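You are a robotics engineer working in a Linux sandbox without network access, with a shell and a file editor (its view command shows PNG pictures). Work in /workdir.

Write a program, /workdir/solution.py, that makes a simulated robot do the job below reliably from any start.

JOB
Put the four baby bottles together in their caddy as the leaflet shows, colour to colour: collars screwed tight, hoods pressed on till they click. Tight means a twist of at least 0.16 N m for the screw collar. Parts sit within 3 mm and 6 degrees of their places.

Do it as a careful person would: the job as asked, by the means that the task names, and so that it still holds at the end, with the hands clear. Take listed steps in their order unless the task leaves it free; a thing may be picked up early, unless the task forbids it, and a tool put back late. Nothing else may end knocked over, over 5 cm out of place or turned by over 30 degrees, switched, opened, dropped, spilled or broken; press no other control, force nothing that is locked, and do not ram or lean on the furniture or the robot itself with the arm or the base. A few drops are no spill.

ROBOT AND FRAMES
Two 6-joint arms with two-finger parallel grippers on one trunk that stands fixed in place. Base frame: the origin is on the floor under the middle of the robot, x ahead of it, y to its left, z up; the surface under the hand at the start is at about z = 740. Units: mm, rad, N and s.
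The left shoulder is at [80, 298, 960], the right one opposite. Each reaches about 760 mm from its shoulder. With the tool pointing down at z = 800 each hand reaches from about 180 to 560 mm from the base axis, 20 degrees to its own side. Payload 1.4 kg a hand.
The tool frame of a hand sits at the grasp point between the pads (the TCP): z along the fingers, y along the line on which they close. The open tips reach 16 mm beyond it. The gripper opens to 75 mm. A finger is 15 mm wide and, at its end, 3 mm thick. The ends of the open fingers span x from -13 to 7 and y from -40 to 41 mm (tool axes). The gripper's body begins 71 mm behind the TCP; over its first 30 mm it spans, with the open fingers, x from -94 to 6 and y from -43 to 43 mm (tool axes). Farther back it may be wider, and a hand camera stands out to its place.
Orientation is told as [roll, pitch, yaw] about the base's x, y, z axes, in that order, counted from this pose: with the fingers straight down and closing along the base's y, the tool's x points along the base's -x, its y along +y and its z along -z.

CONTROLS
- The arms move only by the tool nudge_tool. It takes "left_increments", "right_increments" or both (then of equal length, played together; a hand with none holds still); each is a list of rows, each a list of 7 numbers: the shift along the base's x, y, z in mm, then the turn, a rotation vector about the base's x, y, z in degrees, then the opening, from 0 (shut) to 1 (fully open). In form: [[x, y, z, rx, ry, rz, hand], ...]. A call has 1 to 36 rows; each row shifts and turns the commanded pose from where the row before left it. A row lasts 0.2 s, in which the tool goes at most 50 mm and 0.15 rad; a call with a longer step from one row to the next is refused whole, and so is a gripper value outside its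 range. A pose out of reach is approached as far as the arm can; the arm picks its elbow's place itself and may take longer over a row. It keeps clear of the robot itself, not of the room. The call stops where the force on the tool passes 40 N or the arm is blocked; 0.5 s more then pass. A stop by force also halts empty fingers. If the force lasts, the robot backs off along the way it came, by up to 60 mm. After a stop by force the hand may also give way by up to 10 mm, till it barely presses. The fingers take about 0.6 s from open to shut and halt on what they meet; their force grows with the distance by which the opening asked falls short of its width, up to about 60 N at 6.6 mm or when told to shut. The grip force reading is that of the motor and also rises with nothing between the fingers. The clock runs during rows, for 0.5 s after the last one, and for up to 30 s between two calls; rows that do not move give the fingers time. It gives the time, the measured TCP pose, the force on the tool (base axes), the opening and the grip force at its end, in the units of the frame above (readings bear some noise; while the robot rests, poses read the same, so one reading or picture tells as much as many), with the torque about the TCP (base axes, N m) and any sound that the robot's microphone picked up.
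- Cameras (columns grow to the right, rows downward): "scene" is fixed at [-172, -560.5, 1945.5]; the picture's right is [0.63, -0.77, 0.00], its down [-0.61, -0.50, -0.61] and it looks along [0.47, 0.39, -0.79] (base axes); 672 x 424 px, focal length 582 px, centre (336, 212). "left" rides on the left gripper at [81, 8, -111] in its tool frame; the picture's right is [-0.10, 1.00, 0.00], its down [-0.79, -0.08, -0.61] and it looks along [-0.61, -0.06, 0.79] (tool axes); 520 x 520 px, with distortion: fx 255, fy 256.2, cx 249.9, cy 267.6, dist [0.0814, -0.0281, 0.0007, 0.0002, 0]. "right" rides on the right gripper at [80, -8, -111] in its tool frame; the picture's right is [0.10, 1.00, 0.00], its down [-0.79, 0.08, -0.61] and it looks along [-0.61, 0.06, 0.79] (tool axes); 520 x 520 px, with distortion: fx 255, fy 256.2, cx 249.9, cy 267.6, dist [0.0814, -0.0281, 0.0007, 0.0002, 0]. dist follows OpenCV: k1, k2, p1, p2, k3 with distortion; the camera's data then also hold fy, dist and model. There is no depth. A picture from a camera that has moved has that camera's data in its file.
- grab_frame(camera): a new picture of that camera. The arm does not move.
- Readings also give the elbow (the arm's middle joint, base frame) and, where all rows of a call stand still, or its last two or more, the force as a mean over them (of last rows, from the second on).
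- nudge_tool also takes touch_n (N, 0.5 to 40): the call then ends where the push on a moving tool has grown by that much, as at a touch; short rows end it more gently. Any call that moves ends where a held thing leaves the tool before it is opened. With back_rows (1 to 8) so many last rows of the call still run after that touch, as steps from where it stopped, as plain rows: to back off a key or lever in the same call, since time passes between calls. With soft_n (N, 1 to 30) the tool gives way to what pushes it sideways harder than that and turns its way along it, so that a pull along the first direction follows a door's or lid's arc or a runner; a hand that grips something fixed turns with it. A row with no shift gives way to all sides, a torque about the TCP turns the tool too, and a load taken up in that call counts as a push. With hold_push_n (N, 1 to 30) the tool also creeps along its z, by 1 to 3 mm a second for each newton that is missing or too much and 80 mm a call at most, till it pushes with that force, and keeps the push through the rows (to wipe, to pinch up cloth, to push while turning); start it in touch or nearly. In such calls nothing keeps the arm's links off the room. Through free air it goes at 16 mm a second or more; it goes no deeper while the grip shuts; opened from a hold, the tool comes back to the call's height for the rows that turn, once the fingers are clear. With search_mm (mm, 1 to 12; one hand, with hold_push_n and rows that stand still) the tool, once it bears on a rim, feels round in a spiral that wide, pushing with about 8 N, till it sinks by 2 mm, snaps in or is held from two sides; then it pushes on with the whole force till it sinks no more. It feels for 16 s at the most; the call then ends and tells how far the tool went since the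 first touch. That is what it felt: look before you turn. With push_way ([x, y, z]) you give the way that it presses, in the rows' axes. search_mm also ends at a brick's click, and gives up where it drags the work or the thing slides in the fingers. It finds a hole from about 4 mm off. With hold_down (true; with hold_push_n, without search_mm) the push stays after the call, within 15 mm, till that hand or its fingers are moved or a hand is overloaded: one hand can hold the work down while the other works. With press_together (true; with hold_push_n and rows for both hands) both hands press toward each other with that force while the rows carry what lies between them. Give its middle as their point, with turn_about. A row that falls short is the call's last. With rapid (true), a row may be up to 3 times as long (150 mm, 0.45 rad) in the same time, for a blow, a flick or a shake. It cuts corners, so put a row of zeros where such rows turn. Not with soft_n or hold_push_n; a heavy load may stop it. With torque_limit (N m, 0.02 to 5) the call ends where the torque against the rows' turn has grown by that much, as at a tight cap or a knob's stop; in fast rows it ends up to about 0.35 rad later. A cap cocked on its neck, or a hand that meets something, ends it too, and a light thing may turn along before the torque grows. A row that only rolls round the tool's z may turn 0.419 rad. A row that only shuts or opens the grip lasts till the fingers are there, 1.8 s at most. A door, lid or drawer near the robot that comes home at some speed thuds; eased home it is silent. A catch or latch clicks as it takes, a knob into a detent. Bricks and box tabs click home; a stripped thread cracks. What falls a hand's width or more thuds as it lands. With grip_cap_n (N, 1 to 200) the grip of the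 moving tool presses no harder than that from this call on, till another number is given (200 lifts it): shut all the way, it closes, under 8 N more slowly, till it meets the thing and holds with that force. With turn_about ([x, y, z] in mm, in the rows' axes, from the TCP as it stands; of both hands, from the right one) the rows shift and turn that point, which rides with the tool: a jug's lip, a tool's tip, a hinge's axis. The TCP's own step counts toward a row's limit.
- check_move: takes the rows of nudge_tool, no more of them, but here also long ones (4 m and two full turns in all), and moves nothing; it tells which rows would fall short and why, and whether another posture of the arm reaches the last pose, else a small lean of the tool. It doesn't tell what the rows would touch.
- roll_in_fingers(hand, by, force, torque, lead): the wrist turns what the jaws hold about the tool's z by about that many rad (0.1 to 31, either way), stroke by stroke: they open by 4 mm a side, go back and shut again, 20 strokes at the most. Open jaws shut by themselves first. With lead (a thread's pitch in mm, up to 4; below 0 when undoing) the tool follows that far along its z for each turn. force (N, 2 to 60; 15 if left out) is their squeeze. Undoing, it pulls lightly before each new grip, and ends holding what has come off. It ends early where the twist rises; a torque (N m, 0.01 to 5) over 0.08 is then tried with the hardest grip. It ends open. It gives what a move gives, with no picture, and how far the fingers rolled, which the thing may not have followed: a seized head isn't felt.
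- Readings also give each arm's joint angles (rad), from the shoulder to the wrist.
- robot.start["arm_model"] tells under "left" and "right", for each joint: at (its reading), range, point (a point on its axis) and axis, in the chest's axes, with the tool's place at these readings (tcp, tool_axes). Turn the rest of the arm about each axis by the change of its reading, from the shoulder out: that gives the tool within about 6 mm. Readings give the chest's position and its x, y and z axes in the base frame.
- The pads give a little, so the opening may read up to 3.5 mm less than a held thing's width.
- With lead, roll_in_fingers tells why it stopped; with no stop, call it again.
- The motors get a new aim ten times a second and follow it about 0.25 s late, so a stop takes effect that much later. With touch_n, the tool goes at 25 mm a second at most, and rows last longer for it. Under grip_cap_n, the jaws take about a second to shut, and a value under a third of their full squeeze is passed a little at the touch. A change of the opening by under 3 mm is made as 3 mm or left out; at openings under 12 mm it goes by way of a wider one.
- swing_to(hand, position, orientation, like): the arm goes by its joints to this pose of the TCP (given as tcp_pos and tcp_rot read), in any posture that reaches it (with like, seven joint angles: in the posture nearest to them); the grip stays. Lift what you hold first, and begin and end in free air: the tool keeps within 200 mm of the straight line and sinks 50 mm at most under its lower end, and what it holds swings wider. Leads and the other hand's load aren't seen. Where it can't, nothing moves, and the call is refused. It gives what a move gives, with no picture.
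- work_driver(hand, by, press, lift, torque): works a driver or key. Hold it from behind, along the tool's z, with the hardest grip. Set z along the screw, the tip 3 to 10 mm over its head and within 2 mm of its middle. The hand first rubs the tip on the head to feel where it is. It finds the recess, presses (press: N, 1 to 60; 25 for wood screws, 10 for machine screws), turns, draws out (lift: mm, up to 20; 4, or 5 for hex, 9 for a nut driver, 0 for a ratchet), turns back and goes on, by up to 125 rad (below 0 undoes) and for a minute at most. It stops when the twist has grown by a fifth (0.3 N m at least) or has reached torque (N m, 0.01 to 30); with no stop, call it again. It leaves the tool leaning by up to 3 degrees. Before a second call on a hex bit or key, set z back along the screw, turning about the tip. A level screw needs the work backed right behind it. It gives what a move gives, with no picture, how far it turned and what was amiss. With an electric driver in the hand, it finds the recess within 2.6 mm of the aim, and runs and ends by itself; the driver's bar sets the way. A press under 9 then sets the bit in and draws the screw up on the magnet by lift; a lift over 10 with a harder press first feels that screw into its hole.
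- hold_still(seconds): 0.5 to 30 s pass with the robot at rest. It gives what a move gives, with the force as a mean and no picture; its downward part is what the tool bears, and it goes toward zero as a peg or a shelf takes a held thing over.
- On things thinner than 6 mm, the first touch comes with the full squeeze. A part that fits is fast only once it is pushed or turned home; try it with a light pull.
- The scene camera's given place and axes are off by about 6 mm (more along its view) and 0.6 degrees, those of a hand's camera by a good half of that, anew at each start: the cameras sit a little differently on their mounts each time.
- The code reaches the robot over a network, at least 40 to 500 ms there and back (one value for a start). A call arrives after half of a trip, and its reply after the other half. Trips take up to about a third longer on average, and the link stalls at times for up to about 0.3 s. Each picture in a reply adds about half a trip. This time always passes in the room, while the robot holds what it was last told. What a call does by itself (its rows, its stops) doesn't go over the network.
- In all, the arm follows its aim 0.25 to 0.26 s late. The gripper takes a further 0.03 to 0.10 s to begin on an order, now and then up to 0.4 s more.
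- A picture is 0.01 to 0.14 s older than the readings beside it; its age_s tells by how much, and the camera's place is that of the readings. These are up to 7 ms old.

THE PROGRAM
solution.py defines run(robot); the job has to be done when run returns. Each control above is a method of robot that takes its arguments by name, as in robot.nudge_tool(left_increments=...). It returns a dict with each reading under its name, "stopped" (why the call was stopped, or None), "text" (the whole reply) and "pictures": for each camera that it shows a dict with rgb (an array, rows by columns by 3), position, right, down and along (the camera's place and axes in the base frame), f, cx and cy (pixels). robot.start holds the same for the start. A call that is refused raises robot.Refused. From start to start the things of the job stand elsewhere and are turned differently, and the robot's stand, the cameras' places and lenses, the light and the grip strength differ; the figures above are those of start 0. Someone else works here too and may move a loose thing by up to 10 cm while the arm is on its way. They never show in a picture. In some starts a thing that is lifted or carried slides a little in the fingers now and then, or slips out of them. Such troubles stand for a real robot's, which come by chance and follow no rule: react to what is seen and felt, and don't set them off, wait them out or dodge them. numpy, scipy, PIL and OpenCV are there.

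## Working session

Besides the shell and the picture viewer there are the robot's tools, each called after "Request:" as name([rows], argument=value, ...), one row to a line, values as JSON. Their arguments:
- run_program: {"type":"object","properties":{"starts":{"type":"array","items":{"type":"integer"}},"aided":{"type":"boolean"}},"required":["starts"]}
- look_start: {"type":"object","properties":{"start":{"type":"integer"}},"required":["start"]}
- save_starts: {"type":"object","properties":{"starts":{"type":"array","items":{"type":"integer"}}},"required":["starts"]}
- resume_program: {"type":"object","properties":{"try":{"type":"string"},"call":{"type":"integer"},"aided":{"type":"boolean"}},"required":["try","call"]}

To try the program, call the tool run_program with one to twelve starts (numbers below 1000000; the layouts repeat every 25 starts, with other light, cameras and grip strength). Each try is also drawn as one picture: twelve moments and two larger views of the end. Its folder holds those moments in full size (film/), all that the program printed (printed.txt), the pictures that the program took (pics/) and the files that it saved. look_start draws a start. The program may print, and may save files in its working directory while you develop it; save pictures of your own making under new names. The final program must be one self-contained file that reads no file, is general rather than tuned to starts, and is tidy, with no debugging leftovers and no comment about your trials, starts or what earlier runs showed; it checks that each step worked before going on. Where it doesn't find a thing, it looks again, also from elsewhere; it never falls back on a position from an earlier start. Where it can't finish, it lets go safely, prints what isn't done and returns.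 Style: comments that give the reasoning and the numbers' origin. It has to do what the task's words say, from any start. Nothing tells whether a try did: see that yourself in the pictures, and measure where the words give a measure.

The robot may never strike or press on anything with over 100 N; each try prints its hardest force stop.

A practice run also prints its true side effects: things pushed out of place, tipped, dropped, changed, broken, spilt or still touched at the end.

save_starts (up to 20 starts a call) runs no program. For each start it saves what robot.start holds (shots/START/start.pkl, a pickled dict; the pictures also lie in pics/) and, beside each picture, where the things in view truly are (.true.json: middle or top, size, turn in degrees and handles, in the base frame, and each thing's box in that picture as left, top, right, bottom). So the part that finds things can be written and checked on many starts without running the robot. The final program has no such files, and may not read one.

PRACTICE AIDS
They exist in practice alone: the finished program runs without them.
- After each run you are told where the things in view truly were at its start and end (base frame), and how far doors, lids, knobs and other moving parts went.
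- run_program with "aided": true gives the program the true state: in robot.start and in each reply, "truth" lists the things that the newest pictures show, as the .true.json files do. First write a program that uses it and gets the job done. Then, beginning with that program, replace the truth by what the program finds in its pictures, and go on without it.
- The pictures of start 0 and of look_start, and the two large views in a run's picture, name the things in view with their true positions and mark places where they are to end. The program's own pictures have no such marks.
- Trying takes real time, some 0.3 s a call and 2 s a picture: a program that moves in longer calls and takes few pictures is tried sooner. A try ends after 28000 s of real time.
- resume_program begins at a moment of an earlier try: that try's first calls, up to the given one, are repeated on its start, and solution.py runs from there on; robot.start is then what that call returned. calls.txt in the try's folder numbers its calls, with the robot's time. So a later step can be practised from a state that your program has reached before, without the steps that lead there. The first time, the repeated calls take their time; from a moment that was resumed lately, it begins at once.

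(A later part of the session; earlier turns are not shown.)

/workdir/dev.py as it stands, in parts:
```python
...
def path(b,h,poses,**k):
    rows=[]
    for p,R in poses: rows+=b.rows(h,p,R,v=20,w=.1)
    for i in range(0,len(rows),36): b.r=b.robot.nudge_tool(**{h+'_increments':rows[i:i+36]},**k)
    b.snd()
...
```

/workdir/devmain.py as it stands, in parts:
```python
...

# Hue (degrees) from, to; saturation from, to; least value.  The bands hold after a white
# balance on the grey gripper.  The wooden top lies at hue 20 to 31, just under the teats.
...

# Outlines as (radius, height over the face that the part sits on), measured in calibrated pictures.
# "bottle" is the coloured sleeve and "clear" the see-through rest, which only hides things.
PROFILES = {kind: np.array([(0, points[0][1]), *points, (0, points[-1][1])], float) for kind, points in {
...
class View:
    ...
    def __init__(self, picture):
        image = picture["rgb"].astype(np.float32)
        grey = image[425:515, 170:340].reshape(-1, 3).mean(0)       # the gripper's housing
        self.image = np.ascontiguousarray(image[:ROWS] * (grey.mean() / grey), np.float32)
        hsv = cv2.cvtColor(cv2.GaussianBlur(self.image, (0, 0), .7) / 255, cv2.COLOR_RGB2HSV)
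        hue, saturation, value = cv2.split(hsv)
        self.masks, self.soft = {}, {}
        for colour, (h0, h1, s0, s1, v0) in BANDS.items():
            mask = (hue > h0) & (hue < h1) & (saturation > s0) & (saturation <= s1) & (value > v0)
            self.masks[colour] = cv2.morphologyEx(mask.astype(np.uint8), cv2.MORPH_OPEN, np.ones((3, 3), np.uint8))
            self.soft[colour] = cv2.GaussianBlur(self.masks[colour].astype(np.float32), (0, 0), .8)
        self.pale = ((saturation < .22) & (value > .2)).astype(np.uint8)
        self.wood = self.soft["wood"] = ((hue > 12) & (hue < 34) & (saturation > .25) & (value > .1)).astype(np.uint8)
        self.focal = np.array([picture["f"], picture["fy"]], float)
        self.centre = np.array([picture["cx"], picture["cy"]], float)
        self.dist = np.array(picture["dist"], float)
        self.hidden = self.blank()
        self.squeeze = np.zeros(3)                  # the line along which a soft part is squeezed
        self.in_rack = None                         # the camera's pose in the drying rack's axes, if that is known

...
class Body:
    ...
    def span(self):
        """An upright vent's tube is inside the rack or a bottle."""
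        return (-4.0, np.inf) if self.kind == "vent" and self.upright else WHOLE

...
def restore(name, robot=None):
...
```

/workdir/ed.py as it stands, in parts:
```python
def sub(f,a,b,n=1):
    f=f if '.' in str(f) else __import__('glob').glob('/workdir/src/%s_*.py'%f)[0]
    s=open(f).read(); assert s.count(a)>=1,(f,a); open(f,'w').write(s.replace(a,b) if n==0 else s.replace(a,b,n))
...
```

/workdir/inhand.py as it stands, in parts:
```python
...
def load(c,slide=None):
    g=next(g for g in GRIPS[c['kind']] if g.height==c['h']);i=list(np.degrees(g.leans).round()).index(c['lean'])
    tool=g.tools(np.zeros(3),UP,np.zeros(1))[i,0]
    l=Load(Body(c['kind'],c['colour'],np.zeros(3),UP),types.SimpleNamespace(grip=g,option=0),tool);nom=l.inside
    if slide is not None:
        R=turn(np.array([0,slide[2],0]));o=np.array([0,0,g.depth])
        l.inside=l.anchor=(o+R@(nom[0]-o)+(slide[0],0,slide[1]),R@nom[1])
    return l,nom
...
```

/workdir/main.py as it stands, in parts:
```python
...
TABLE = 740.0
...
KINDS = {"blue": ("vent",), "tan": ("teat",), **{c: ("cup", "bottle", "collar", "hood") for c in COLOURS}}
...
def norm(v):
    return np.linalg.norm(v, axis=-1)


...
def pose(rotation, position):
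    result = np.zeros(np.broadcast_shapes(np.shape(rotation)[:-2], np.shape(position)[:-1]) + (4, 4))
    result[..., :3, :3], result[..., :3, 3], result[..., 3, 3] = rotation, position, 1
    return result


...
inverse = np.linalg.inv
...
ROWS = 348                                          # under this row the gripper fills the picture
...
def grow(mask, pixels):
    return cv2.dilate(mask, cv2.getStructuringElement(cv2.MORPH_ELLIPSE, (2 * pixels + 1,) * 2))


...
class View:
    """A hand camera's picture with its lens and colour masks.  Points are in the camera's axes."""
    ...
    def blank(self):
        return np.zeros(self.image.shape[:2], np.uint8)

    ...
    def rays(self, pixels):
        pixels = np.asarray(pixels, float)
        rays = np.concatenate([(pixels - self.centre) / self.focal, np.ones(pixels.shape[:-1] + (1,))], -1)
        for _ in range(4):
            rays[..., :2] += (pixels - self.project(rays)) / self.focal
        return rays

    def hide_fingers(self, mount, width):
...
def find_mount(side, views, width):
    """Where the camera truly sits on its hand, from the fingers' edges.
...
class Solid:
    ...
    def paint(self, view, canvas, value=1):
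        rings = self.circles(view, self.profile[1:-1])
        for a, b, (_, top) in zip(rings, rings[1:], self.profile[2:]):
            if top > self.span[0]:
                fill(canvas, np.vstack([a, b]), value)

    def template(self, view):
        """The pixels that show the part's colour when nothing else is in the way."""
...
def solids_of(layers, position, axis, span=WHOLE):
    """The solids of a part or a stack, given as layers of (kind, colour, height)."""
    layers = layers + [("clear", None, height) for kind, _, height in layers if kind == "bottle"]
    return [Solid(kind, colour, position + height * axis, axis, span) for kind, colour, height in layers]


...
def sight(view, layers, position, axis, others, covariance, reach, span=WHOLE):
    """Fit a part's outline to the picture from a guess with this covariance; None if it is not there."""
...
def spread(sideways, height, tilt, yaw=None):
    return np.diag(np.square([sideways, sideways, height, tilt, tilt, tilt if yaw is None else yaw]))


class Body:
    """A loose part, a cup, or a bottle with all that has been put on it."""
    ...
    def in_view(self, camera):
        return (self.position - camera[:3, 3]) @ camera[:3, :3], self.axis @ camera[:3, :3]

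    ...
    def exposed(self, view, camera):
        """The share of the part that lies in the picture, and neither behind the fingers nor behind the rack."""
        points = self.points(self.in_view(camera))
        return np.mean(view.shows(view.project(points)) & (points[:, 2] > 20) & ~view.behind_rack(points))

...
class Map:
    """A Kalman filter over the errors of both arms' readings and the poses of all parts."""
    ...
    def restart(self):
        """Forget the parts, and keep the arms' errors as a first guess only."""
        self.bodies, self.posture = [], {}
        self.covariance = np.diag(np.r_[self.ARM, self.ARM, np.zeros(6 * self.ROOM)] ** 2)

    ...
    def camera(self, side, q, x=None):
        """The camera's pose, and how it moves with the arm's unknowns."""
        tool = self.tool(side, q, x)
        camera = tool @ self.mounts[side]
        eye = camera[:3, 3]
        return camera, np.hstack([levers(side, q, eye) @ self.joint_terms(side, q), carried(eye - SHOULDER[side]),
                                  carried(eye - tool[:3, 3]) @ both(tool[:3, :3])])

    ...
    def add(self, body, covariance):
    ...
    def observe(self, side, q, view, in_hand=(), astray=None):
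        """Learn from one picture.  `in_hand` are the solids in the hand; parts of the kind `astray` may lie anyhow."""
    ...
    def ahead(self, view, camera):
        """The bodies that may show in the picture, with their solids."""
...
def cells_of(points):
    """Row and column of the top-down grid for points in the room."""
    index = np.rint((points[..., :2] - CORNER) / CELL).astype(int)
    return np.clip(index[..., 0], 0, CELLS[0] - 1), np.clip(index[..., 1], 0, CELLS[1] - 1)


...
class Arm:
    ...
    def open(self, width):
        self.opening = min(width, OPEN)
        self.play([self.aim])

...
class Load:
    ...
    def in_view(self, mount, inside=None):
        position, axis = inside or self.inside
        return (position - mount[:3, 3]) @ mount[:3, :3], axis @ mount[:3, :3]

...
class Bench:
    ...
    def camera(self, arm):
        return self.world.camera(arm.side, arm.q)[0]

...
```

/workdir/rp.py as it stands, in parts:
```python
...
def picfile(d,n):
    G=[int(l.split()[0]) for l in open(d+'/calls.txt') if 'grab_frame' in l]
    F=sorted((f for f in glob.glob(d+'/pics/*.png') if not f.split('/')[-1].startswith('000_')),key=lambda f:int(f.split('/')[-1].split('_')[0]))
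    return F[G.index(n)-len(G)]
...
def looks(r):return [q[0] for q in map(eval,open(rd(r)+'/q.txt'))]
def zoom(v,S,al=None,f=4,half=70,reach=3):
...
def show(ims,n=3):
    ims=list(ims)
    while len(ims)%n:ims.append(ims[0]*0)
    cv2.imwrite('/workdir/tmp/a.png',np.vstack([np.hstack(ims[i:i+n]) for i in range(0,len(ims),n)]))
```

```bash
cd /workdir; cat > tmp/t2.py <<'E'
from rp import *
import pickle,os
from multiprocessing import Pool
def one(d):
    r=os.path.basename(d);rng=np.random.default_rng(0);out=[]
    try: L_=looks(r)
    except Exception: return []
    G=[int(l.split()[0]) for l in open(d+'/calls.txt') if 'grab_frame' in l]
    F=sorted((f for f in glob.glob(d+'/pics/*.png') if not f.split('/')[-1].startswith('000_')),key=lambda f:int(f.split('/')[-1].split('_')[0]))
    Q={q[0]:q for q in map(eval,open(d+'/q.txt'))}
    for f in sorted(glob.glob(d+'/ck*.pk'))[1:]:
        n0=int(f[-7:-3])
        try: j=restore(f)
        except Exception as e: continue
        for n in [x for x in L_ if x<=n0][-1:]+[x for x in L_ if x>n0][:3]:
            try:
                _,h,q,w=Q[n][:4];pf=F[G.index(n)-len(G)]
            except Exception: continue
            p=json.load(open(pf[:-3]+'json'));p['rgb']=cv2.imread(pf)[:,:,::-1];v=View(p);v.hide_fingers(j.world.mounts[h],w)
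            raw=cv2.GaussianBlur(p['rgb'][:ROWS].astype(np.float32),(0,0),.7);grey=p['rgb'][425:515,170:340].reshape(-1,3).mean(0)
            cam=j.world.camera(h,np.array(q))[0];v.in_rack=inverse(j.ground.rack)@cam
            A=j.world.ahead(v,cam);al=[s for S in A.values() for s in S];P_={}
            for s in al: P_[s]=v.blank();s.paint(v,P_[s])
            allm=v.blank()
            for s in al: allm|=P_[s]
            free=1-(grow(allm,7)|grow(v.hidden,3))
            def take(m,lab,k):
                idx=np.argwhere(m)
                if len(idx)<20:return
                idx=idx[rng.integers(0,len(idx),k)];out.append((r,n,h,lab,grey,raw[idx[:,0],idx[:,1]].astype(np.float16)))
            for b,S in A.items():
                if b.seen<3 or b.exposed(v,cam)<.6: continue
                for s in S:
                    if not s.colour or norm(s.middle)>420: continue
                    m=s.template(v)
                    for o in al:
                        if o is not s and (norm(o.middle)<norm(s.middle)+10 or o in S): m&=1-P_[o] if o not in S or o.pose[:3,3]@S[0].pose[:3,2]>s.pose[:3,3]@S[0].pose[:3,2]+1 else 1
                    m=cv2.erode(m,np.ones((7,7),np.uint8))
                    take(m,s.colour+' '+s.kind,40)
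            # table background
            ys,xs=np.mgrid[0:ROWS:4,0:520:4];rays=v.rays(np.stack([xs,ys],-1))@cam[:3,:3].T
            t=(TABLE-cam[2,3])/np.minimum(rays[...,2],-.02);pts=cam[:3,3]+rays*t[...,None]
            on=j.world.table[cells_of(pts)]&(rays[...,2]<-.02)&(pts[...,0]<900)&(abs(pts[...,1])<680)
            on=cv2.resize(on.astype(np.uint8),(520,ROWS),interpolation=0)
            take(free&on,'table',150);take(free&(1-grow(on,10)),'room',60)
    return out
ds=[d for d in sorted(glob.glob('/workdir/runs/0[4-6]*')) if len(glob.glob(d+'/pics/*.png'))>150]
with Pool(3) as p: R=[x for o in p.map(one,ds,1) for x in o]
pickle.dump(R,open('tmp/colours.pkl','wb'));print(len(R))
E
nproc; time ./py tmp/t2.py
```

```text
2
46423
real	2m37.877s
user	5m0.627s
sys	0m5.085s
```

```bash
cd /workdir; cat > tmp/t3.py <<'E'
import pickle,numpy as np,cv2,collections
import matplotlib
E
./py tmp/t3.py; cat > tmp/t3.py <<'E'
import pickle,numpy as np,cv2,collections
R=pickle.load(open('/workdir/tmp/colours.pkl','rb'))
def hsv(raw,grey,declip):
    raw=raw.astype(np.float32);im=(raw*(grey.mean()/grey)).astype(np.float32)
    if declip:
        w=(raw[:,0]>243)&(im[:,2]<.85*im[:,1]);im[w,0]=np.maximum(im[w,0],1.2*im[w,1])
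    return cv2.cvtColor(im[None]/255,cv2.COLOR_RGB2HSV)[0]
D=collections.defaultdict(list);C=collections.defaultdict(list)
for r,n,h,lab,grey,raw in R:
    x=hsv(raw,grey,1);k=lab.split()[0];D[k].append(x);C[r,h,k].append(np.c_[x,raw[:,0]>243])
ims=[]
for k in ('tan','yellow','table','room'):
    x=np.vstack(D[k]);row=[]
    for lo,hi in ((0,.2),(.2,.3),(.3,.5),(.5,.8),(.8,2)):
        y=x[(x[:,2]>=lo)&(x[:,2]<hi)]
        H=np.histogram2d(y[:,1],y[:,0],[100,120],[[0,1],[10,70]])[0]/len(x)
        im=cv2.applyColorMap(np.clip(255*(np.log10(H+1e-9)+6)/4,0,255).astype(np.uint8),cv2.COLORMAP_JET)
        im=cv2.resize(im,None,fx=3,fy=2.5,interpolation=0)
        for (h0,h1,s0,s1) in ((32.5,42,.33,.62),(41,60,.56,1)):cv2.rectangle(im,(int((h0-10)*6),int(s0*250)),(int((h1-10)*6),int(s1*250)),(255,255,255))
        cv2.putText(im,f'{k} v{lo}-{hi} {len(y)/len(x):.2f}',(5,15),0,.5,(255,255,255));row.append(im)
    ims.append(np.hstack(row))
cv2.imwrite('/workdir/tmp/a.png',np.vstack(ims))
for r,h in sorted({k[:2] for k in C}):
    t=np.vstack(C[r,h,'tan']) if (r,h,'tan') in C else None
    if t is None or (r,h,'yellow') not in C: continue
    w=np.vstack(C[r,h,'table']);w=w[(w[:,1]>.25)&(w[:,0]<45)&(w[:,0]>10)];y=np.vstack(C[r,h,'yellow']);y=y[y[:,1]>.6]
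    t2=t[(t[:,3]==0)&(t[:,2]>.3)]
    print(r[4:].replace('start',''),h[0],'wood',np.percentile(w[:,0],[50,97]).round(),'tan',np.percentile(t2[:,0],[10,50,90]).round(),'y',np.percentile(y[:,0],[10,50]).round(),'clip %.2f'%t[:,3].mean(),end=' | ' if h=='left' else '\n')
E
./py tmp/t3.py | sed 's/\. / /g; s/\.\]/]/g'
```

```text
0 l wood [27 30] tan [37 39 42] y [44 46] clip 0.00 | 0 r wood [27 30] tan [36 38 40] y [42 45] clip 0.00
2 l wood [27 29] tan [ 35  38 177] y [43 45] clip 0.00 | 2 r wood [27 30] tan [36 38 40] y [42 45] clip 0.00
3 l wood [27 29] tan [ 36  38 182] y [43 46] clip 0.00 | 3 r wood [28 30] tan [ 36  40 266] y [44 47] clip 0.00
5 l wood [27 31] tan [37 39 43] y [43 46] clip 0.00 | 5 r wood [27 30] tan [37 39 40] y [43 47] clip 0.00
7 l wood [27 30] tan [35 38 40] y [42 45] clip 0.00 | 7 r wood [26 29] tan [35 38 40] y [41 45] clip 0.00
10 l wood [27 30] tan [35 37 39] y [44 46] clip 0.00 | 10 r wood [27 31] tan [36 38 39] y [45 46] clip 0.00
11 l wood [27 29] tan [36 38 40] y [44 46] clip 0.00 | 11 r wood [28 32] tan [37 39 41] y [42 46] clip 0.00
13 l wood [26 29] tan [35 37 39] y [42 45] clip 0.00 | 13 r wood [28 30] tan [37 38 40] y [43 46] clip 0.00
14 l wood [27 31] tan [35 38 44] y [42 45] clip 0.00 | 14 r wood [27 31] tan [33 38 41] y [42 45] clip 0.00
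15 l wood [26 30] tan [34 37 41] y [43 45] clip 0.00 | 15 r wood [27 31] tan [35 37 39] y [42 45] clip 0.00
18 l wood [28 32] tan [37 39 41] y [43 46] clip 0.00 | 18 r wood [27 29] tan [36 38 39] y [44 46] clip 0.00
19 l wood [28 32] tan [37 39 46] y [46 48] clip 0.00 | 19 r wood [28 31] tan [29 39 40] y [43 46] clip 0.00
20 l wood [27 30] tan [34 37 39] y [43 45] clip 0.00 | 20 r wood [27 30] tan [36 38 40] y [42 45] clip 0.00
8 l wood [28 31] tan [36 39 42] y [46 48] clip 0.00 | 8 r wood [27 31] tan [36 38 41] y [44 46] clip 0.00
9 l wood [27 30] tan [36 38 41] y [43 45] clip 0.00 | 9 r wood [27 31] tan [36 38 40] y [44 46] clip 0.00
12 l wood [26 29] tan [34 36 41] y [43 44] clip 0.00 | 12 r wood [27 30] tan [35 38 40] y [43 46] clip 0.00
14 l wood [27 30] tan [35 37 40] y [42 45] clip 0.00 | 14 r wood [27 31] tan [35 38 40] y [42 45] clip 0.00
16 l wood [27 31] tan [36 39 43] y [41 45] clip 0.00 | 16 r wood [27 29] tan [36 38 40] y [43 46] clip 0.00
17 l wood [27 30] tan [36 38 42] y [44 46] clip 0.00 | 17 r wood [27 30] tan [35 38 40] y [41 46] clip 0.00
18 l wood [28 32] tan [37 39 41] y [43 46] clip 0.00 | 18 r wood [27 29] tan [36 38 39] y [45 46] clip 0.00
19 l wood [27 31] tan [36 39 42] y [45 47] clip 0.00 | 19 r wood [27 31] tan [36 39 41] y [43 46] clip 0.00
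21 l wood [27 31] tan [36 38 41] y [45 46] clip 0.00 | 21 r wood [27 31] tan [36 38 41] y [43 46] clip 0.00
22 l wood [28 30] tan [37 39 40] y [45 48] clip 0.00 | 22 r wood [27 30] tan [37 40 42] y [44 47] clip 0.00
23 l wood [28 30] tan [37 37 39] y [45 46] clip 0.00 | 23 r wood [27 31] tan [37 39 40] y [44 46] clip 0.00
24 l wood [27 29] tan [37 39 40] y [44 47] clip 0.02 | 24 r wood [27 29] tan [36 39 41] y [45 47] clip 0.00
1 l wood [27 29] tan [35 38 41] y [44 46] clip 0.00 | 1 r wood [27 30] tan [36 38 40] y [42 46] clip 0.00
10 l wood [26 30] tan [34 37 39] y [42 46] clip 0.00 | 10 r wood [27 29] tan [36 38 40] y [44 46] clip 0.00
16 l wood [27 31] tan [35 38 42] y [41 44] clip 0.00 | 16 r wood [26 29] tan [36 38 39] y [43 45] clip 0.00
17 l wood [27 30] tan [36 38 45] y [44 46] clip 0.00 | 17 r wood [27 30] tan [35 38 40] y [41 45] clip 0.00
22 l wood [28 31] tan [37 39 46] y [44 47] clip 0.00 | 22 r wood [27 30] tan [37 40 42] y [44 47] clip 0.00
23 l wood [28 32] tan [37 39 42] y [44 46] clip 0.00 | 23 r wood [27 31] tan [36 39 42] y [44 46] clip 0.00
24 l wood [27 30] tan [37 39 41] y [45 47] clip 0.00 | 24 r wood [27 30] tan [36 39 41] y [42 46] clip 0.00
3 l wood [27 30] tan [35 38 41] y [43 45] clip 0.00 | 3 r wood [28 30] tan [37 39 42] y [44 47] clip 0.00
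4 l wood [27 30] tan [35 38 42] y [44 46] clip 0.00 | 4 r wood [27 30] tan [35 38 41] y [41 44] clip 0.00
24 l wood [27 32] tan [ 28  39 200] y [45 47] clip 0.00 | 24 r wood [26 33] tan [ 36  39 174] y [45 48] clip 0.00
24 l wood [27 30] tan [37 39 41] y [45 47] clip 0.00 | 24 r wood [26 30] tan [36 39 41] y [43 45] clip 0.00
24 l wood [27 30] tan [36 39 45] y [45 46] clip 0.01 | 24 r wood [27 37] tan [34 38 41] y [44 47] clip 0.00
41 l wood [27 32] tan [36 38 42] y [45 46] clip 0.00 | 41 r wood [28 31] tan [35 39 41] y [45 47] clip 0.00
46 l wood [27 30] tan [36 38 41] y [44 46] clip 0.00 | 46 r wood [27 31] tan [37 39 41] y [43 46] clip 0.00
26 l wood [27 29] tan [37 39 41] y [45 48] clip 0.00 | 26 r wood [27 30] tan [37 39 41] y [43 46] clip 0.48
31 l wood [27 31] tan [35 36 38] y [43 46] clip 0.00 | 31 r wood [27 31] tan [36 37 39] y [43 46] clip 0.00
35 l wood [26 30] tan [33 36 39] y [42 45] clip 0.00 | 35 r wood [27 30] tan [35 38 40] y [43 46] clip 0.00
40 l wood [28 32] tan [36 39 46] y [44 46] clip 0.00 | 40 r wood [27 31] tan [36 38 40] y [41 45] clip 0.00
43 l wood [28 32] tan [37 39 43] y [45 47] clip 0.00 | 43 r wood [27 30] tan [36 38 40] y [43 46] clip 0.00
47 l wood [27 30] tan [36 38 41] y [44 46] clip 0.00 | 47 r wood [26 29] tan [36 38 40] y [44 46] clip 0.00Traceback (most recent call last):
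  File "/workdir/tmp/t3.py", line 2, in <module>
    import matplotlib
ModuleNotFoundError: No module named 'matplotlib'
```

View /workdir/tmp/a.png

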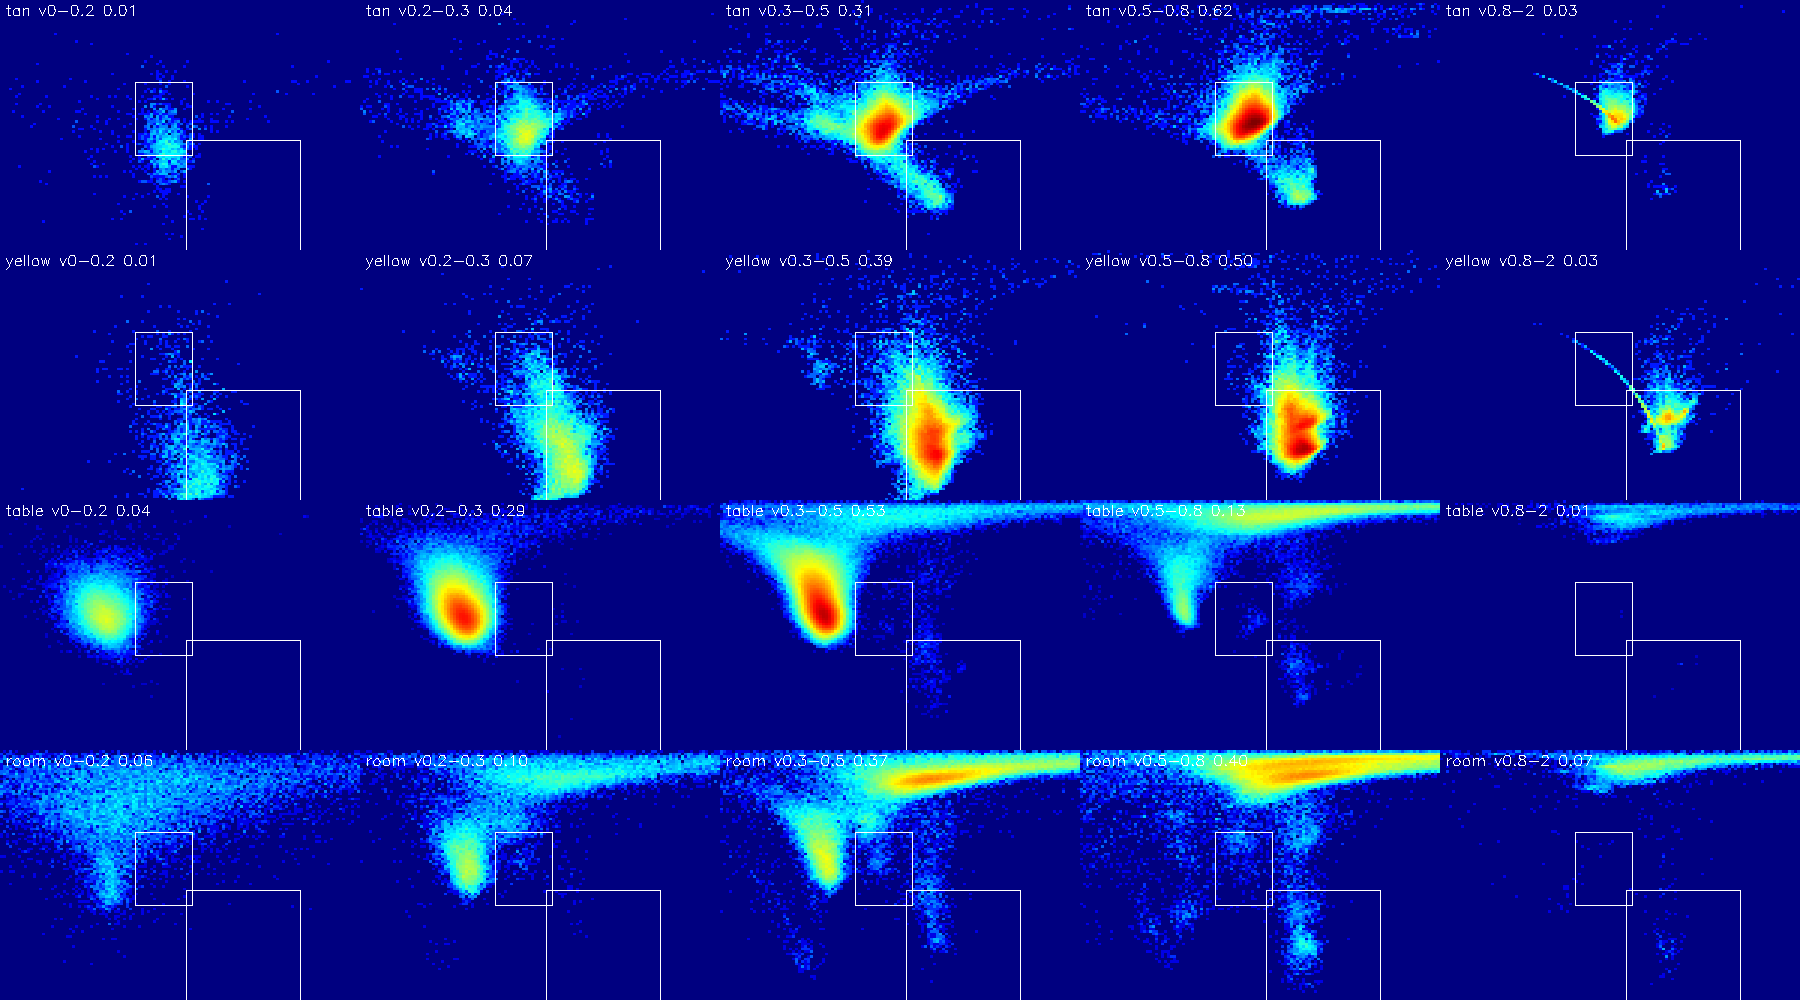

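```bash
cd /workdir; cat > tmp/t4.py <<'E'
from rp import *
import pickle,os
from multiprocessing import Pool
def one(d):
    r=os.path.basename(d);out=[]
    try: L_=looks(r)
    except Exception: return []
    G=[int(l.split()[0]) for l in open(d+'/calls.txt') if 'grab_frame' in l]
    F=sorted((f for f in glob.glob(d+'/pics/*.png') if not f.split('/')[-1].startswith('000_')),key=lambda f:int(f.split('/')[-1].split('_')[0]))
    Q={q[0]:q for q in map(eval,open(d+'/q.txt'))};used=set()
    for f in sorted(glob.glob(d+'/ck*.pk'))[1:]:
        n0=int(f[-7:-3])
        try: j=restore(f)
        except Exception as e: continue
        for n in [x for x in L_ if x<=n0][-1:]+[x for x in L_ if x>n0][:3]:
            if n in used: continue
            used.add(n)
            try:
                _,h,q,w=Q[n][:4];pf=F[G.index(n)-len(G)]
            except Exception: continue
            cam=j.world.camera(h,np.array(q))[0]
            out.append((r,n,pf,j.world.mounts[h],w,inverse(j.ground.rack)@cam,[(b.kind,b.colour,b.layers,*b.in_view(cam),b.span,b.seen) for b in j.world.bodies]))
    return out
ds=[d for d in sorted(glob.glob('/workdir/runs/0[4-6]*')) if len(glob.glob(d+'/pics/*.png'))>150]
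with Pool(2) as p: R=[x for o in p.map(one,ds,1) for x in o]
pickle.dump(R,open('tmp/scenes.pkl','wb'));print(len(R))
E
time ./py tmp/t4.py
cat > tmp/t5.py <<'E'
from rp import *
import pickle,os,collections
from multiprocessing import Pool
R=pickle.load(open('tmp/scenes.pkl','rb'))[::3]
V={'old':({'tan':[(32.5,42,.33,.62,.3)],'yellow':[(41,60,.56,1,.15)]},0),
   'A':({'tan':[(32.5,42,.33,.62,.14)],'yellow':[(41,60,.56,1,.12),(36,60,.62,1,.12)]},1),
   'B':({'tan':[(32.5,43,.3,.62,.14)],'yellow':[(43,60,.48,1,.12),(36,60,.6,1,.12)]},1),
   'C':({'tan':[(33.5,43,.3,.64,.1)],'yellow':[(43,60,.4,1,.12),(38,60,.58,1,.08)]},1)}
def one(x):
    r,n,pf,mount,w,inr,bs=x;out=[]
    p=json.load(open(pf[:-3]+'json'));p['rgb']=cv2.imread(pf)[:,:,::-1];v=View(p);v.hide_fingers(mount,w);v.in_rack=inr
    S=[solids_of(l,po,ax,sp) for k,c,l,po,ax,sp,se in bs];S=[s if min(x.middle[2] for x in s)>30 else [] for s in S]
    todo=[]
    for i,(k,c,l,po,ax,sp,se) in enumerate(bs):
        if c in('tan','yellow') and se>=3 and S[i] and norm(po)<450:
            b=Body(k,c,po,ax);b.layers=l
            if b.exposed(v,np.eye(4))>.6: todo.append(i)
    if not todo: return []
    im0=v.image.copy()
    for name,(bands,de) in V.items():
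        im=im0.copy()
        if de:
            R_,G_,B_=cv2.split(im);ww=(cv2.GaussianBlur(np.ascontiguousarray(p['rgb'][:ROWS,:,0]),(0,0),.7)>243)&(B_<.85*G_);im[...,0]=np.where(ww,np.maximum(R_,1.2*G_),R_)
        v.image=im;H,S_,Va=cv2.split(cv2.cvtColor(cv2.GaussianBlur(im,(0,0),.7)/255,cv2.COLOR_RGB2HSV))
        for c,bb in bands.items():
            m=np.any([(H>a)&(H<b)&(S_>s0)&(S_<=s1)&(Va>v0) for a,b,s0,s1,v0 in bb],0)
            v.masks[c]=cv2.morphologyEx(m.astype(np.uint8),cv2.MORPH_OPEN,np.ones((3,3),np.uint8));v.soft[c]=cv2.GaussianBlur(v.masks[c].astype(np.float32),(0,0),.8)
        for i in todo:
            k,c,l,po,ax,sp,se=bs[i];s=sight(v,l,po,ax,[x for j,y in enumerate(S) if j!=i for x in y],spread(4,4,.03),6,sp)
            out.append((name,c+' '+k+('+' if len(l)>1 else ''),r,n,i,s and (s.support,s.count,s.position-po)))
    return out
with Pool(2) as p: O=[x for o in p.map(one,R,20) for x in o]
pickle.dump(O,open('tmp/o5.pkl','wb'))
for k in sorted({o[1] for o in O}):
    print(k,end=': ')
    for name in V:
        o=[x[5] for x in O if x[0]==name and x[1]==k];g=[x for x in o if x]
        print(name,len(o),'%.3f sup %.3f lat %.2f'%(len(g)/len(o),np.mean([x[0] for x in g]),np.median([norm(x[2]) for x in g])),end=' | ')
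    print()
E
time ./py tmp/t5.py
```

```text
6332
tan teat: old 833 0.912 sup 0.873 lat 1.91 | A 833 0.939 sup 0.883 lat 1.90 | B 833 0.946 sup 0.895 lat 1.91 | C 833 0.948 sup 0.903 lat 1.93 | 
yellow bottle: old 91 0.890 sup 0.870 lat 2.21 | A 91 0.890 sup 0.857 lat 2.21 | B 91 0.890 sup 0.873 lat 2.29 | C 91 0.890 sup 0.915 lat 2.40 | 
yellow bottle+: old 663 0.893 sup 0.726 lat 1.78 | A 663 0.905 sup 0.731 lat 1.79 | B 663 0.935 sup 0.744 lat 1.87 | C 663 0.934 sup 0.757 lat 1.80 | 
yellow collar: old 227 0.639 sup 0.781 lat 1.97 | A 227 0.665 sup 0.697 lat 1.89 | B 227 0.775 sup 0.700 lat 1.91 | C 227 0.797 sup 0.738 lat 1.90 | 
yellow cup: old 126 0.889 sup 0.765 lat 1.56 | A 126 0.889 sup 0.780 lat 1.55 | B 126 0.897 sup 0.826 lat 1.55 | C 126 0.905 sup 0.847 lat 1.39 | 
yellow hood: old 317 0.861 sup 0.824 lat 1.40 | A 317 0.880 sup 0.850 lat 1.33 | B 317 0.918 sup 0.893 lat 1.34 | C 317 0.931 sup 0.908 lat 1.40 | 
real	0m19.830s
user	0m34.376s
sys	0m1.122s

real	1m34.853s
user	3m4.052s
sys	0m0.982s
```

```bash
cd /workdir; cat > tmp/t6.py <<'E'
from rp import *
import pickle,sys
O=pickle.load(open('tmp/o5.pkl','rb'));R={(x[0],x[1]):x for x in pickle.load(open('tmp/scenes.pkl','rb'))}
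bands={'tan':[(33.5,43,.3,.64,.1)],'yellow':[(43,60,.4,1,.12),(38,60,.58,1,.08)]}
sel=[o for o in O if o[0]=='C' and o[1]=='yellow collar' and (not o[5] or o[5][0]<.65)]
rng=np.random.default_rng(1);ims=[]
for k in rng.permutation(len(sel))[:12]:
    _,_,r,n,i,s=sel[k];_,_,pf,mount,w,inr,bs=R[r,n]
    p=json.load(open(pf[:-3]+'json'));p['rgb']=cv2.imread(pf)[:,:,::-1];v=View(p);v.hide_fingers(mount,w);v.in_rack=inr
    H,S_,Va=cv2.split(cv2.cvtColor(cv2.GaussianBlur(v.image,(0,0),.7)/255,cv2.COLOR_RGB2HSV))
    for c,bb in bands.items():
        m=np.any([(H>a)&(H<b)&(S_>s0)&(S_<=s1)&(Va>v0) for a,b,s0,s1,v0 in bb],0)
        v.masks[c]=cv2.morphologyEx(m.astype(np.uint8),cv2.MORPH_OPEN,np.ones((3,3),np.uint8));v.soft[c]=cv2.GaussianBlur(v.masks[c].astype(np.float32),(0,0),.8)
    k_,c,l,po,ax,sp,se=bs[i];S=solids_of(l,po,ax,sp)
    a=zoom(v,S,f=2,half=60);v.image=v.image.copy();v.image[v.masks['yellow']>0]=(0,200,200);v.image[v.masks['tan']>0]=(200,0,200);b=zoom(v,S,f=2,half=60)
    cv2.putText(a,f'{r[4:]} {n} {s and round(s[0],2)}',(2,12),0,.45,(255,255,255));ims.append(np.hstack([a,b]))
show(ims,3)
E
./py tmp/t6.py
```

```text
(no output)
```

View /workdir/tmp/a.png

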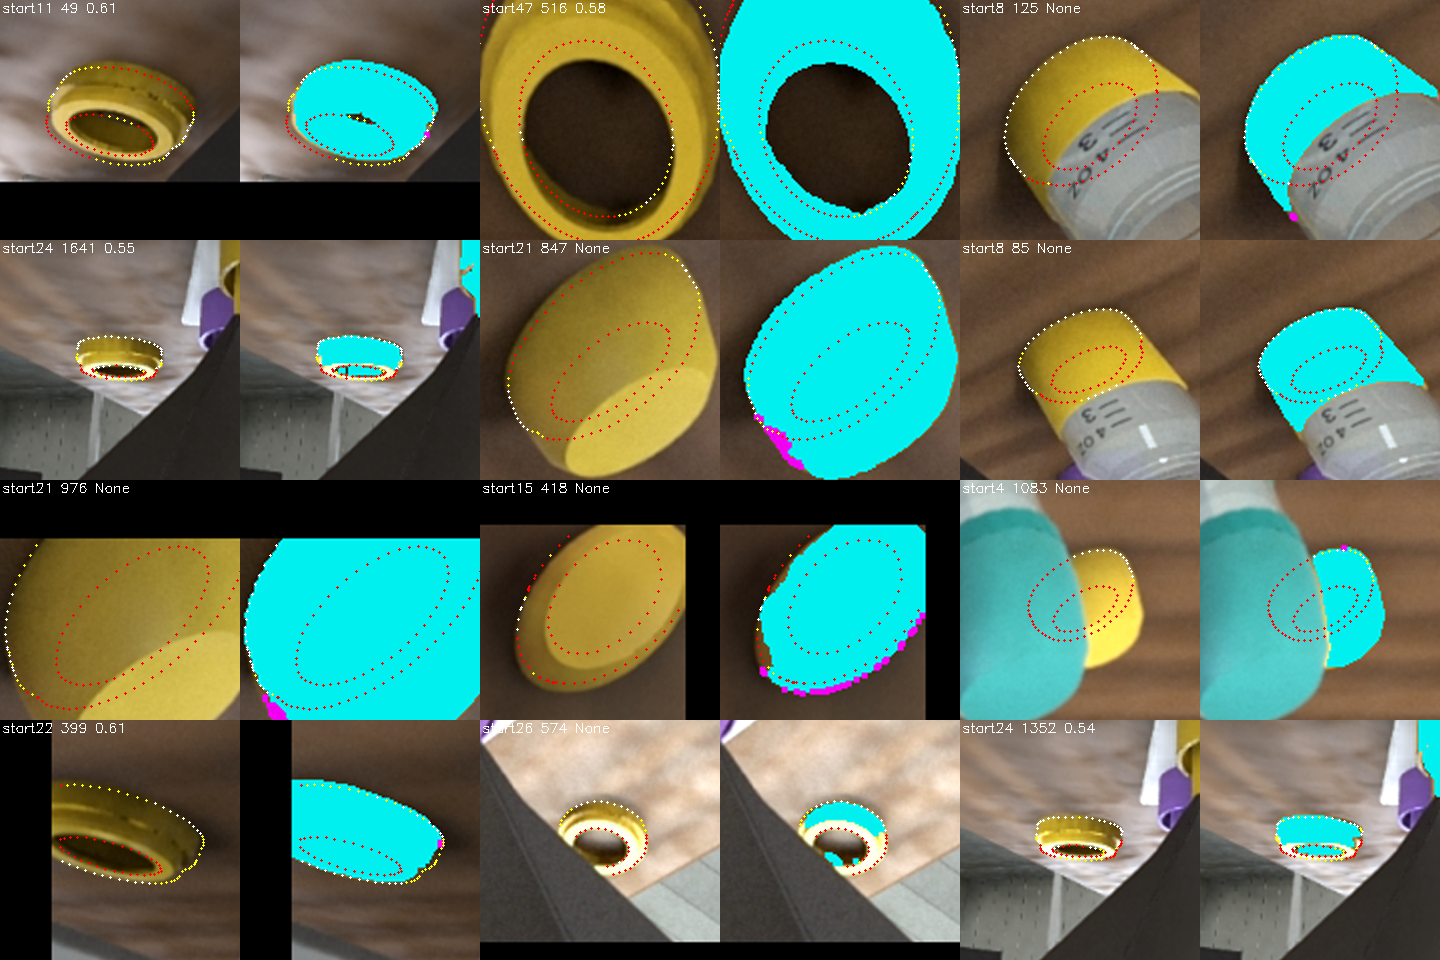

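```bash
cd /workdir; cp devmain.py tmp/oldmain.py; cat > tmp/e.py <<'E'
import sys;sys.path.insert(0,'/workdir')
from ed import *
span(1,'# Hue (degrees) from, to;','\n# Outlines as','''# Hue (degrees) from, to; saturation from, to; least value.  The bands hold after a white balance
# on the grey gripper.  The wooden top lies at hue 20 to 31, just under the teats, and strays
# farther in the dark.  Yellow gets paler in the light, and warmer and fuller in the shade.
BANDS = {"teal": [(160, 194, .35, 1, .10)], "pink": [(325, 357, .22, .7, .2)], "purple": [(250, 295, .25, 1, .12)],
         "blue": [(200, 226, .33, 1, .15)], "yellow": [(43, 60, .42, 1, .12), (38, 60, .58, 1, .1)],
         "tan": [(32.5, 43, .3, .6, .3), (33.5, 43, .3, .64, .12)]}
''')
sub(2,'''        hsv = cv2.cvtColor''','''        # Where a warm colour has filled the red channel, red is made up: 1.2 times green in both tan and yellow.
        red, green, blue = cv2.split(self.image)
        burnt = (cv2.GaussianBlur(image[:ROWS, :, 0], (0, 0), .7) > 243) & (blue < .85 * green)
        self.image[burnt, 0] = np.maximum(red, 1.2 * green)[burnt]
        hsv = cv2.cvtColor''')
sub(2,'''        for colour, (h0, h1, s0, s1, v0) in BANDS.items():
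            mask = (hue > h0) & (hue < h1) & (saturation > s0) & (saturation <= s1) & (value > v0)
''','''        for colour, bands in BANDS.items():
            mask = np.any([(hue > h0) & (hue < h1) & (saturation > s0) & (saturation <= s1) & (value > v0)
                           for h0, h1, s0, s1, v0 in bands], 0)
''')
E
cat ed.py; ./py tmp/e.py; python3 build.py; grep -n "BANDS" src/*.py; sed -n 30,40p src/1_base.py; cat lay.py
```

```text
def sub(f,a,b,n=1):
    f=f if '.' in str(f) else __import__('glob').glob('/workdir/src/%s_*.py'%f)[0]
    s=open(f).read(); assert s.count(a)>=1,(f,a); open(f,'w').write(s.replace(a,b) if n==0 else s.replace(a,b,n))
def span(f,a,b,t):
    "replace from a up to (not incl.) b"
    f=f if '.' in str(f) else __import__('glob').glob('/workdir/src/%s_*.py'%f)[0]
    s=open(f).read();i=s.index(a);j=s.index(b,i+1) if b else len(s);open(f,'w').write(s[:i]+t+s[j:])
src/1_base.py:35:BANDS = {"teal": [(160, 194, .35, 1, .10)], "pink": [(325, 357, .22, .7, .2)], "purple": [(250, 295, .25, 1, .12)],
src/2_vision.py:47:        for colour, bands in BANDS.items():
COLOURS = ("teal", "pink", "yellow", "purple")      # in the order of the caddy's cups

# Hue (degrees) from, to; saturation from, to; least value.  The bands hold after a white balance
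# on the grey gripper.  The wooden top lies at hue 20 to 31, just under the teats, and strays
# farther in the dark.  Yellow gets paler in the light, and warmer and fuller in the shade.
BANDS = {"teal": [(160, 194, .35, 1, .10)], "pink": [(325, 357, .22, .7, .2)], "purple": [(250, 295, .25, 1, .12)],
         "blue": [(200, 226, .33, 1, .15)], "yellow": [(43, 60, .42, 1, .12), (38, 60, .58, 1, .1)],
         "tan": [(32.5, 43, .3, .6, .3), (33.5, 43, .3, .64, .12)]}

# Outlines as (radius, height over the face that the part sits on), measured in calibrated pictures.
# "bottle" is the coloured sleeve and "clear" the see-through rest, which only hides things.
from rp import *
RUNS={**{i:f'044_start{i}' for i in range(8)},**{i:f'052_start{i}' for i in (8,9,11,13,20)},**{i:f'053_start{i}' for i in (10,12,14,15,16,17,18,19,21,22,23,24)}}
def first(i):
    r=RUNS[i];n=[int(l.split()[0]) for l in open(rd(r)+'/log.txt') if '== fit' in l][0]
    j=job(r,n);return j
```

```bash
cd /workdir; ls runs/*/a.txt | wc -l; ls runs/*/a.txt | head -3; cat > tmp/t7.py <<'E'
import sys,os,glob,json,collections,importlib
sys.path[:0]=['/workdir','/workdir/tmp']
from multiprocessing import Pool
import numpy as np,cv2
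import oldmain,devmain
def one(d):
    G=[int(l.split()[0]) for l in open(d+'/calls.txt') if 'grab_frame' in l]
    F=sorted((f for f in glob.glob(d+'/pics/*.png') if not f.split('/')[-1].startswith('000_')),key=lambda f:int(f.split('/')[-1].split('_')[0]))
    A=[eval(l) for l in open(d+'/a.txt').readlines()[:60]]
    if A[0][0]>5: return ''
    res=os.path.basename(d)
    for M in oldmain,devmain:
        w=M.Map(dict(M.MOUNT));shots=[]
        for n,f in list(zip(G,F))[:16]:
            a=[a for a in A if a[0]<n][-1];p=json.load(open(f[:-3]+'json'));p['rgb']=cv2.imread(f)[:,:,::-1]
            shots.append((a[1],np.array(a[4]),M.View(p)))
        for side in M.SIDE:
            vs=[v for s,_,v in shots if s==side];w.mounts[side]=M.find_mount(side,vs,75)
            for v in vs:v.hide_fingers(w.mounts[side],75)
        for _ in range(2):
            w.restart()
            for s in shots:w.observe(*s)
        c=collections.Counter((b.colour,b.kind) for b in w.bodies if b.seen>=2);want={(k,x):(4 if k in('blue','tan') else 1) for k in M.KINDS for x in M.KINDS[k]}
        res+=' | '+' '.join(f'{k[0][:3]}.{k[1]}{c[k]-n:+d}' for k,n in want.items() if c[k]!=n)+f' once {sum(b.seen<2 for b in w.bodies)} y{sum(b.seen for b in w.bodies if b.colour=="yellow")} t{sum(b.seen for b in w.bodies if b.colour=="tan")}'
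    return res
ds=[os.path.dirname(f) for f in sorted(glob.glob('/workdir/runs/*/a.txt')) if len(glob.glob(os.path.dirname(f)+'/pics/*.png'))>18]
with Pool(2) as p:
    for r in p.imap(one,ds):
        if r:print(r)
E
time ./py tmp/t7.py
```

```text
114
runs/029_start12/a.txt
runs/030_start12/a.txt
runs/031_start12/a.txt
044_start0 |  once 0 y30 t30 |  once 0 y31 t30
044_start1 |  once 0 y24 t28 |  once 0 y26 t28
044_start2 |  once 0 y21 t16 | yel.bottle+1 yel.collar-1 once 0 y25 t16
044_start3 | blu.vent-1 once 0 y25 t23 | blu.vent-1 once 0 y28 t23
044_start4 | tea.bottle-1 once 1 y24 t21 | tea.bottle-1 once 1 y24 t21
044_start5 |  once 0 y26 t23 |  once 0 y23 t23
044_start6 | yel.cup-1 once 0 y13 t22 |  once 0 y21 t22
044_start7 | pur.bottle+1 pur.hood-1 once 0 y18 t18 | pur.bottle+1 pur.hood-1 once 0 y19 t18
052_start10 |  once 0 y28 t22 |  once 0 y28 t22
052_start11 |  once 0 y24 t28 |  once 0 y22 t29
052_start13 |  once 0 y23 t24 |  once 0 y19 t25
052_start14 |  once 0 y28 t25 |  once 0 y27 t25
052_start15 |  once 0 y31 t22 |  once 0 y31 t22
052_start16 | blu.vent-1 once 1 y24 t18 | blu.vent-1 once 1 y25 t18
052_start17 | tan.teat-1 once 0 y18 t21 | tan.teat-1 once 0 y20 t21
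052_start18 | blu.vent-3 pur.bottle-1 once 1 y25 t25 | blu.vent-3 pur.bottle-1 once 1 y25 t26
052_start19 | blu.vent-1 pin.collar-1 once 1 y22 t22 | blu.vent-1 pin.collar-1 once 1 y28 t22
052_start20 |  once 0 y19 t26 |  once 0 y19 t26
052_start8 |  once 0 y25 t23 |  once 0 y28 t23
052_start9 | tan.teat-1 pin.bottle-1 once 2 y22 t21 | tan.teat-1 pin.bottle-1 once 2 y22 t20
053_start10 |  once 0 y28 t23 |  once 0 y28 t22
053_start12 |  once 0 y21 t18 |  once 0 y23 t18
053_start14 |  once 0 y28 t25 |  once 0 y28 t25
053_start15 |  once 0 y32 t22 |  once 0 y32 t22
053_start16 | blu.vent-1 once 1 y24 t18 | blu.vent-1 once 1 y26 t18
053_start17 | tan.teat-1 once 0 y20 t21 | tan.teat-1 once 0 y20 t21
053_start18 | blu.vent-3 pur.bottle-1 once 1 y25 t25 | blu.vent-3 pur.bottle-1 once 1 y25 t26
053_start19 | blu.vent-1 pin.collar-1 once 1 y22 t22 | blu.vent-1 pin.collar-1 once 1 y28 t23
053_start21 | blu.vent-1 once 0 y22 t21 | blu.vent-1 once 0 y22 t22
053_start22 | blu.vent-1 tan.teat-1 once 1 y32 t11 | blu.vent-1 tan.teat-1 once 1 y32 t11
053_start23 | blu.vent-2 once 1 y21 t19 | blu.vent-2 once 1 y21 t19
053_start24 |  once 0 y21 t25 |  once 0 y23 t25
054_start0 |  once 0 y30 t30 |  once 0 y31 t30
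054_start12 |  once 0 y22 t18 |  once 0 y24 t18
054_start13 |  once 0 y24 t24 |  once 0 y21 t24
054_start20 |  once 0 y19 t25 |  once 0 y19 t25
054_start8 | pur.hood-1 once 1 y25 t23 | pur.hood-1 once 1 y27 t23
054_start9 | tan.teat-1 once 1 y22 t19 | tan.teat-1 once 1 y22 t19
055_start12 |  once 0 y22 t18 |  once 0 y23 t18
055_start13 |  once 0 y23 t24 |  once 0 y20 t24
055_start16 | blu.vent-1 once 1 y24 t17 | blu.vent-1 once 1 y24 t17
055_start17 | tan.teat-1 once 0 y20 t21 | tan.teat-1 once 0 y18 t21
055_start18 | blu.vent-3 pur.bottle-1 once 1 y25 t25 | blu.vent-3 pur.bottle-1 once 1 y25 t26
055_start20 |  once 0 y19 t25 |  once 0 y19 t25
055_start21 | blu.vent-1 once 0 y23 t21 | blu.vent-1 once 0 y22 t22
055_start22 | blu.vent-1 tan.teat-1 once 1 y32 t11 | blu.vent-1 tan.teat-1 once 1 y32 t11
055_start8 | pur.hood-1 once 1 y25 t23 | pur.hood-1 once 1 y27 t23
055_start9 | tan.teat-1 once 1 y21 t18 | tan.teat-1 once 1 y22 t20
056_start1 | pur.collar-1 once 1 y23 t28 | pur.collar-1 once 1 y27 t28
056_start10 |  once 0 y28 t22 |  once 0 y28 t23multiprocessing.pool.RemoteTraceback: 
"""
Traceback (most recent call last):
  File "/workdir/tmp/t7.py", line 7, in one
    G=[int(l.split()[0]) for l in open(d+'/calls.txt') if 'grab_frame' in l]
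                                  ~~~~^^^^^^^^^^^^^^^^
FileNotFoundError: [Errno 2] No such file or directory: '/workdir/runs/056_start15/calls.txt'
"""

The above exception was the direct cause of the following exception:

Traceback (most recent call last):
  File "/workdir/tmp/t7.py", line 28, in <module>
    for r in p.imap(one,ds):
             ~~~~~~^^^^^^^^
FileNotFoundError: [Errno 2] No such file or directory: '/workdir/runs/056_start15/calls.txt'

real	3m36.270s
user	7m2.902s
sys	0m1.865s
```

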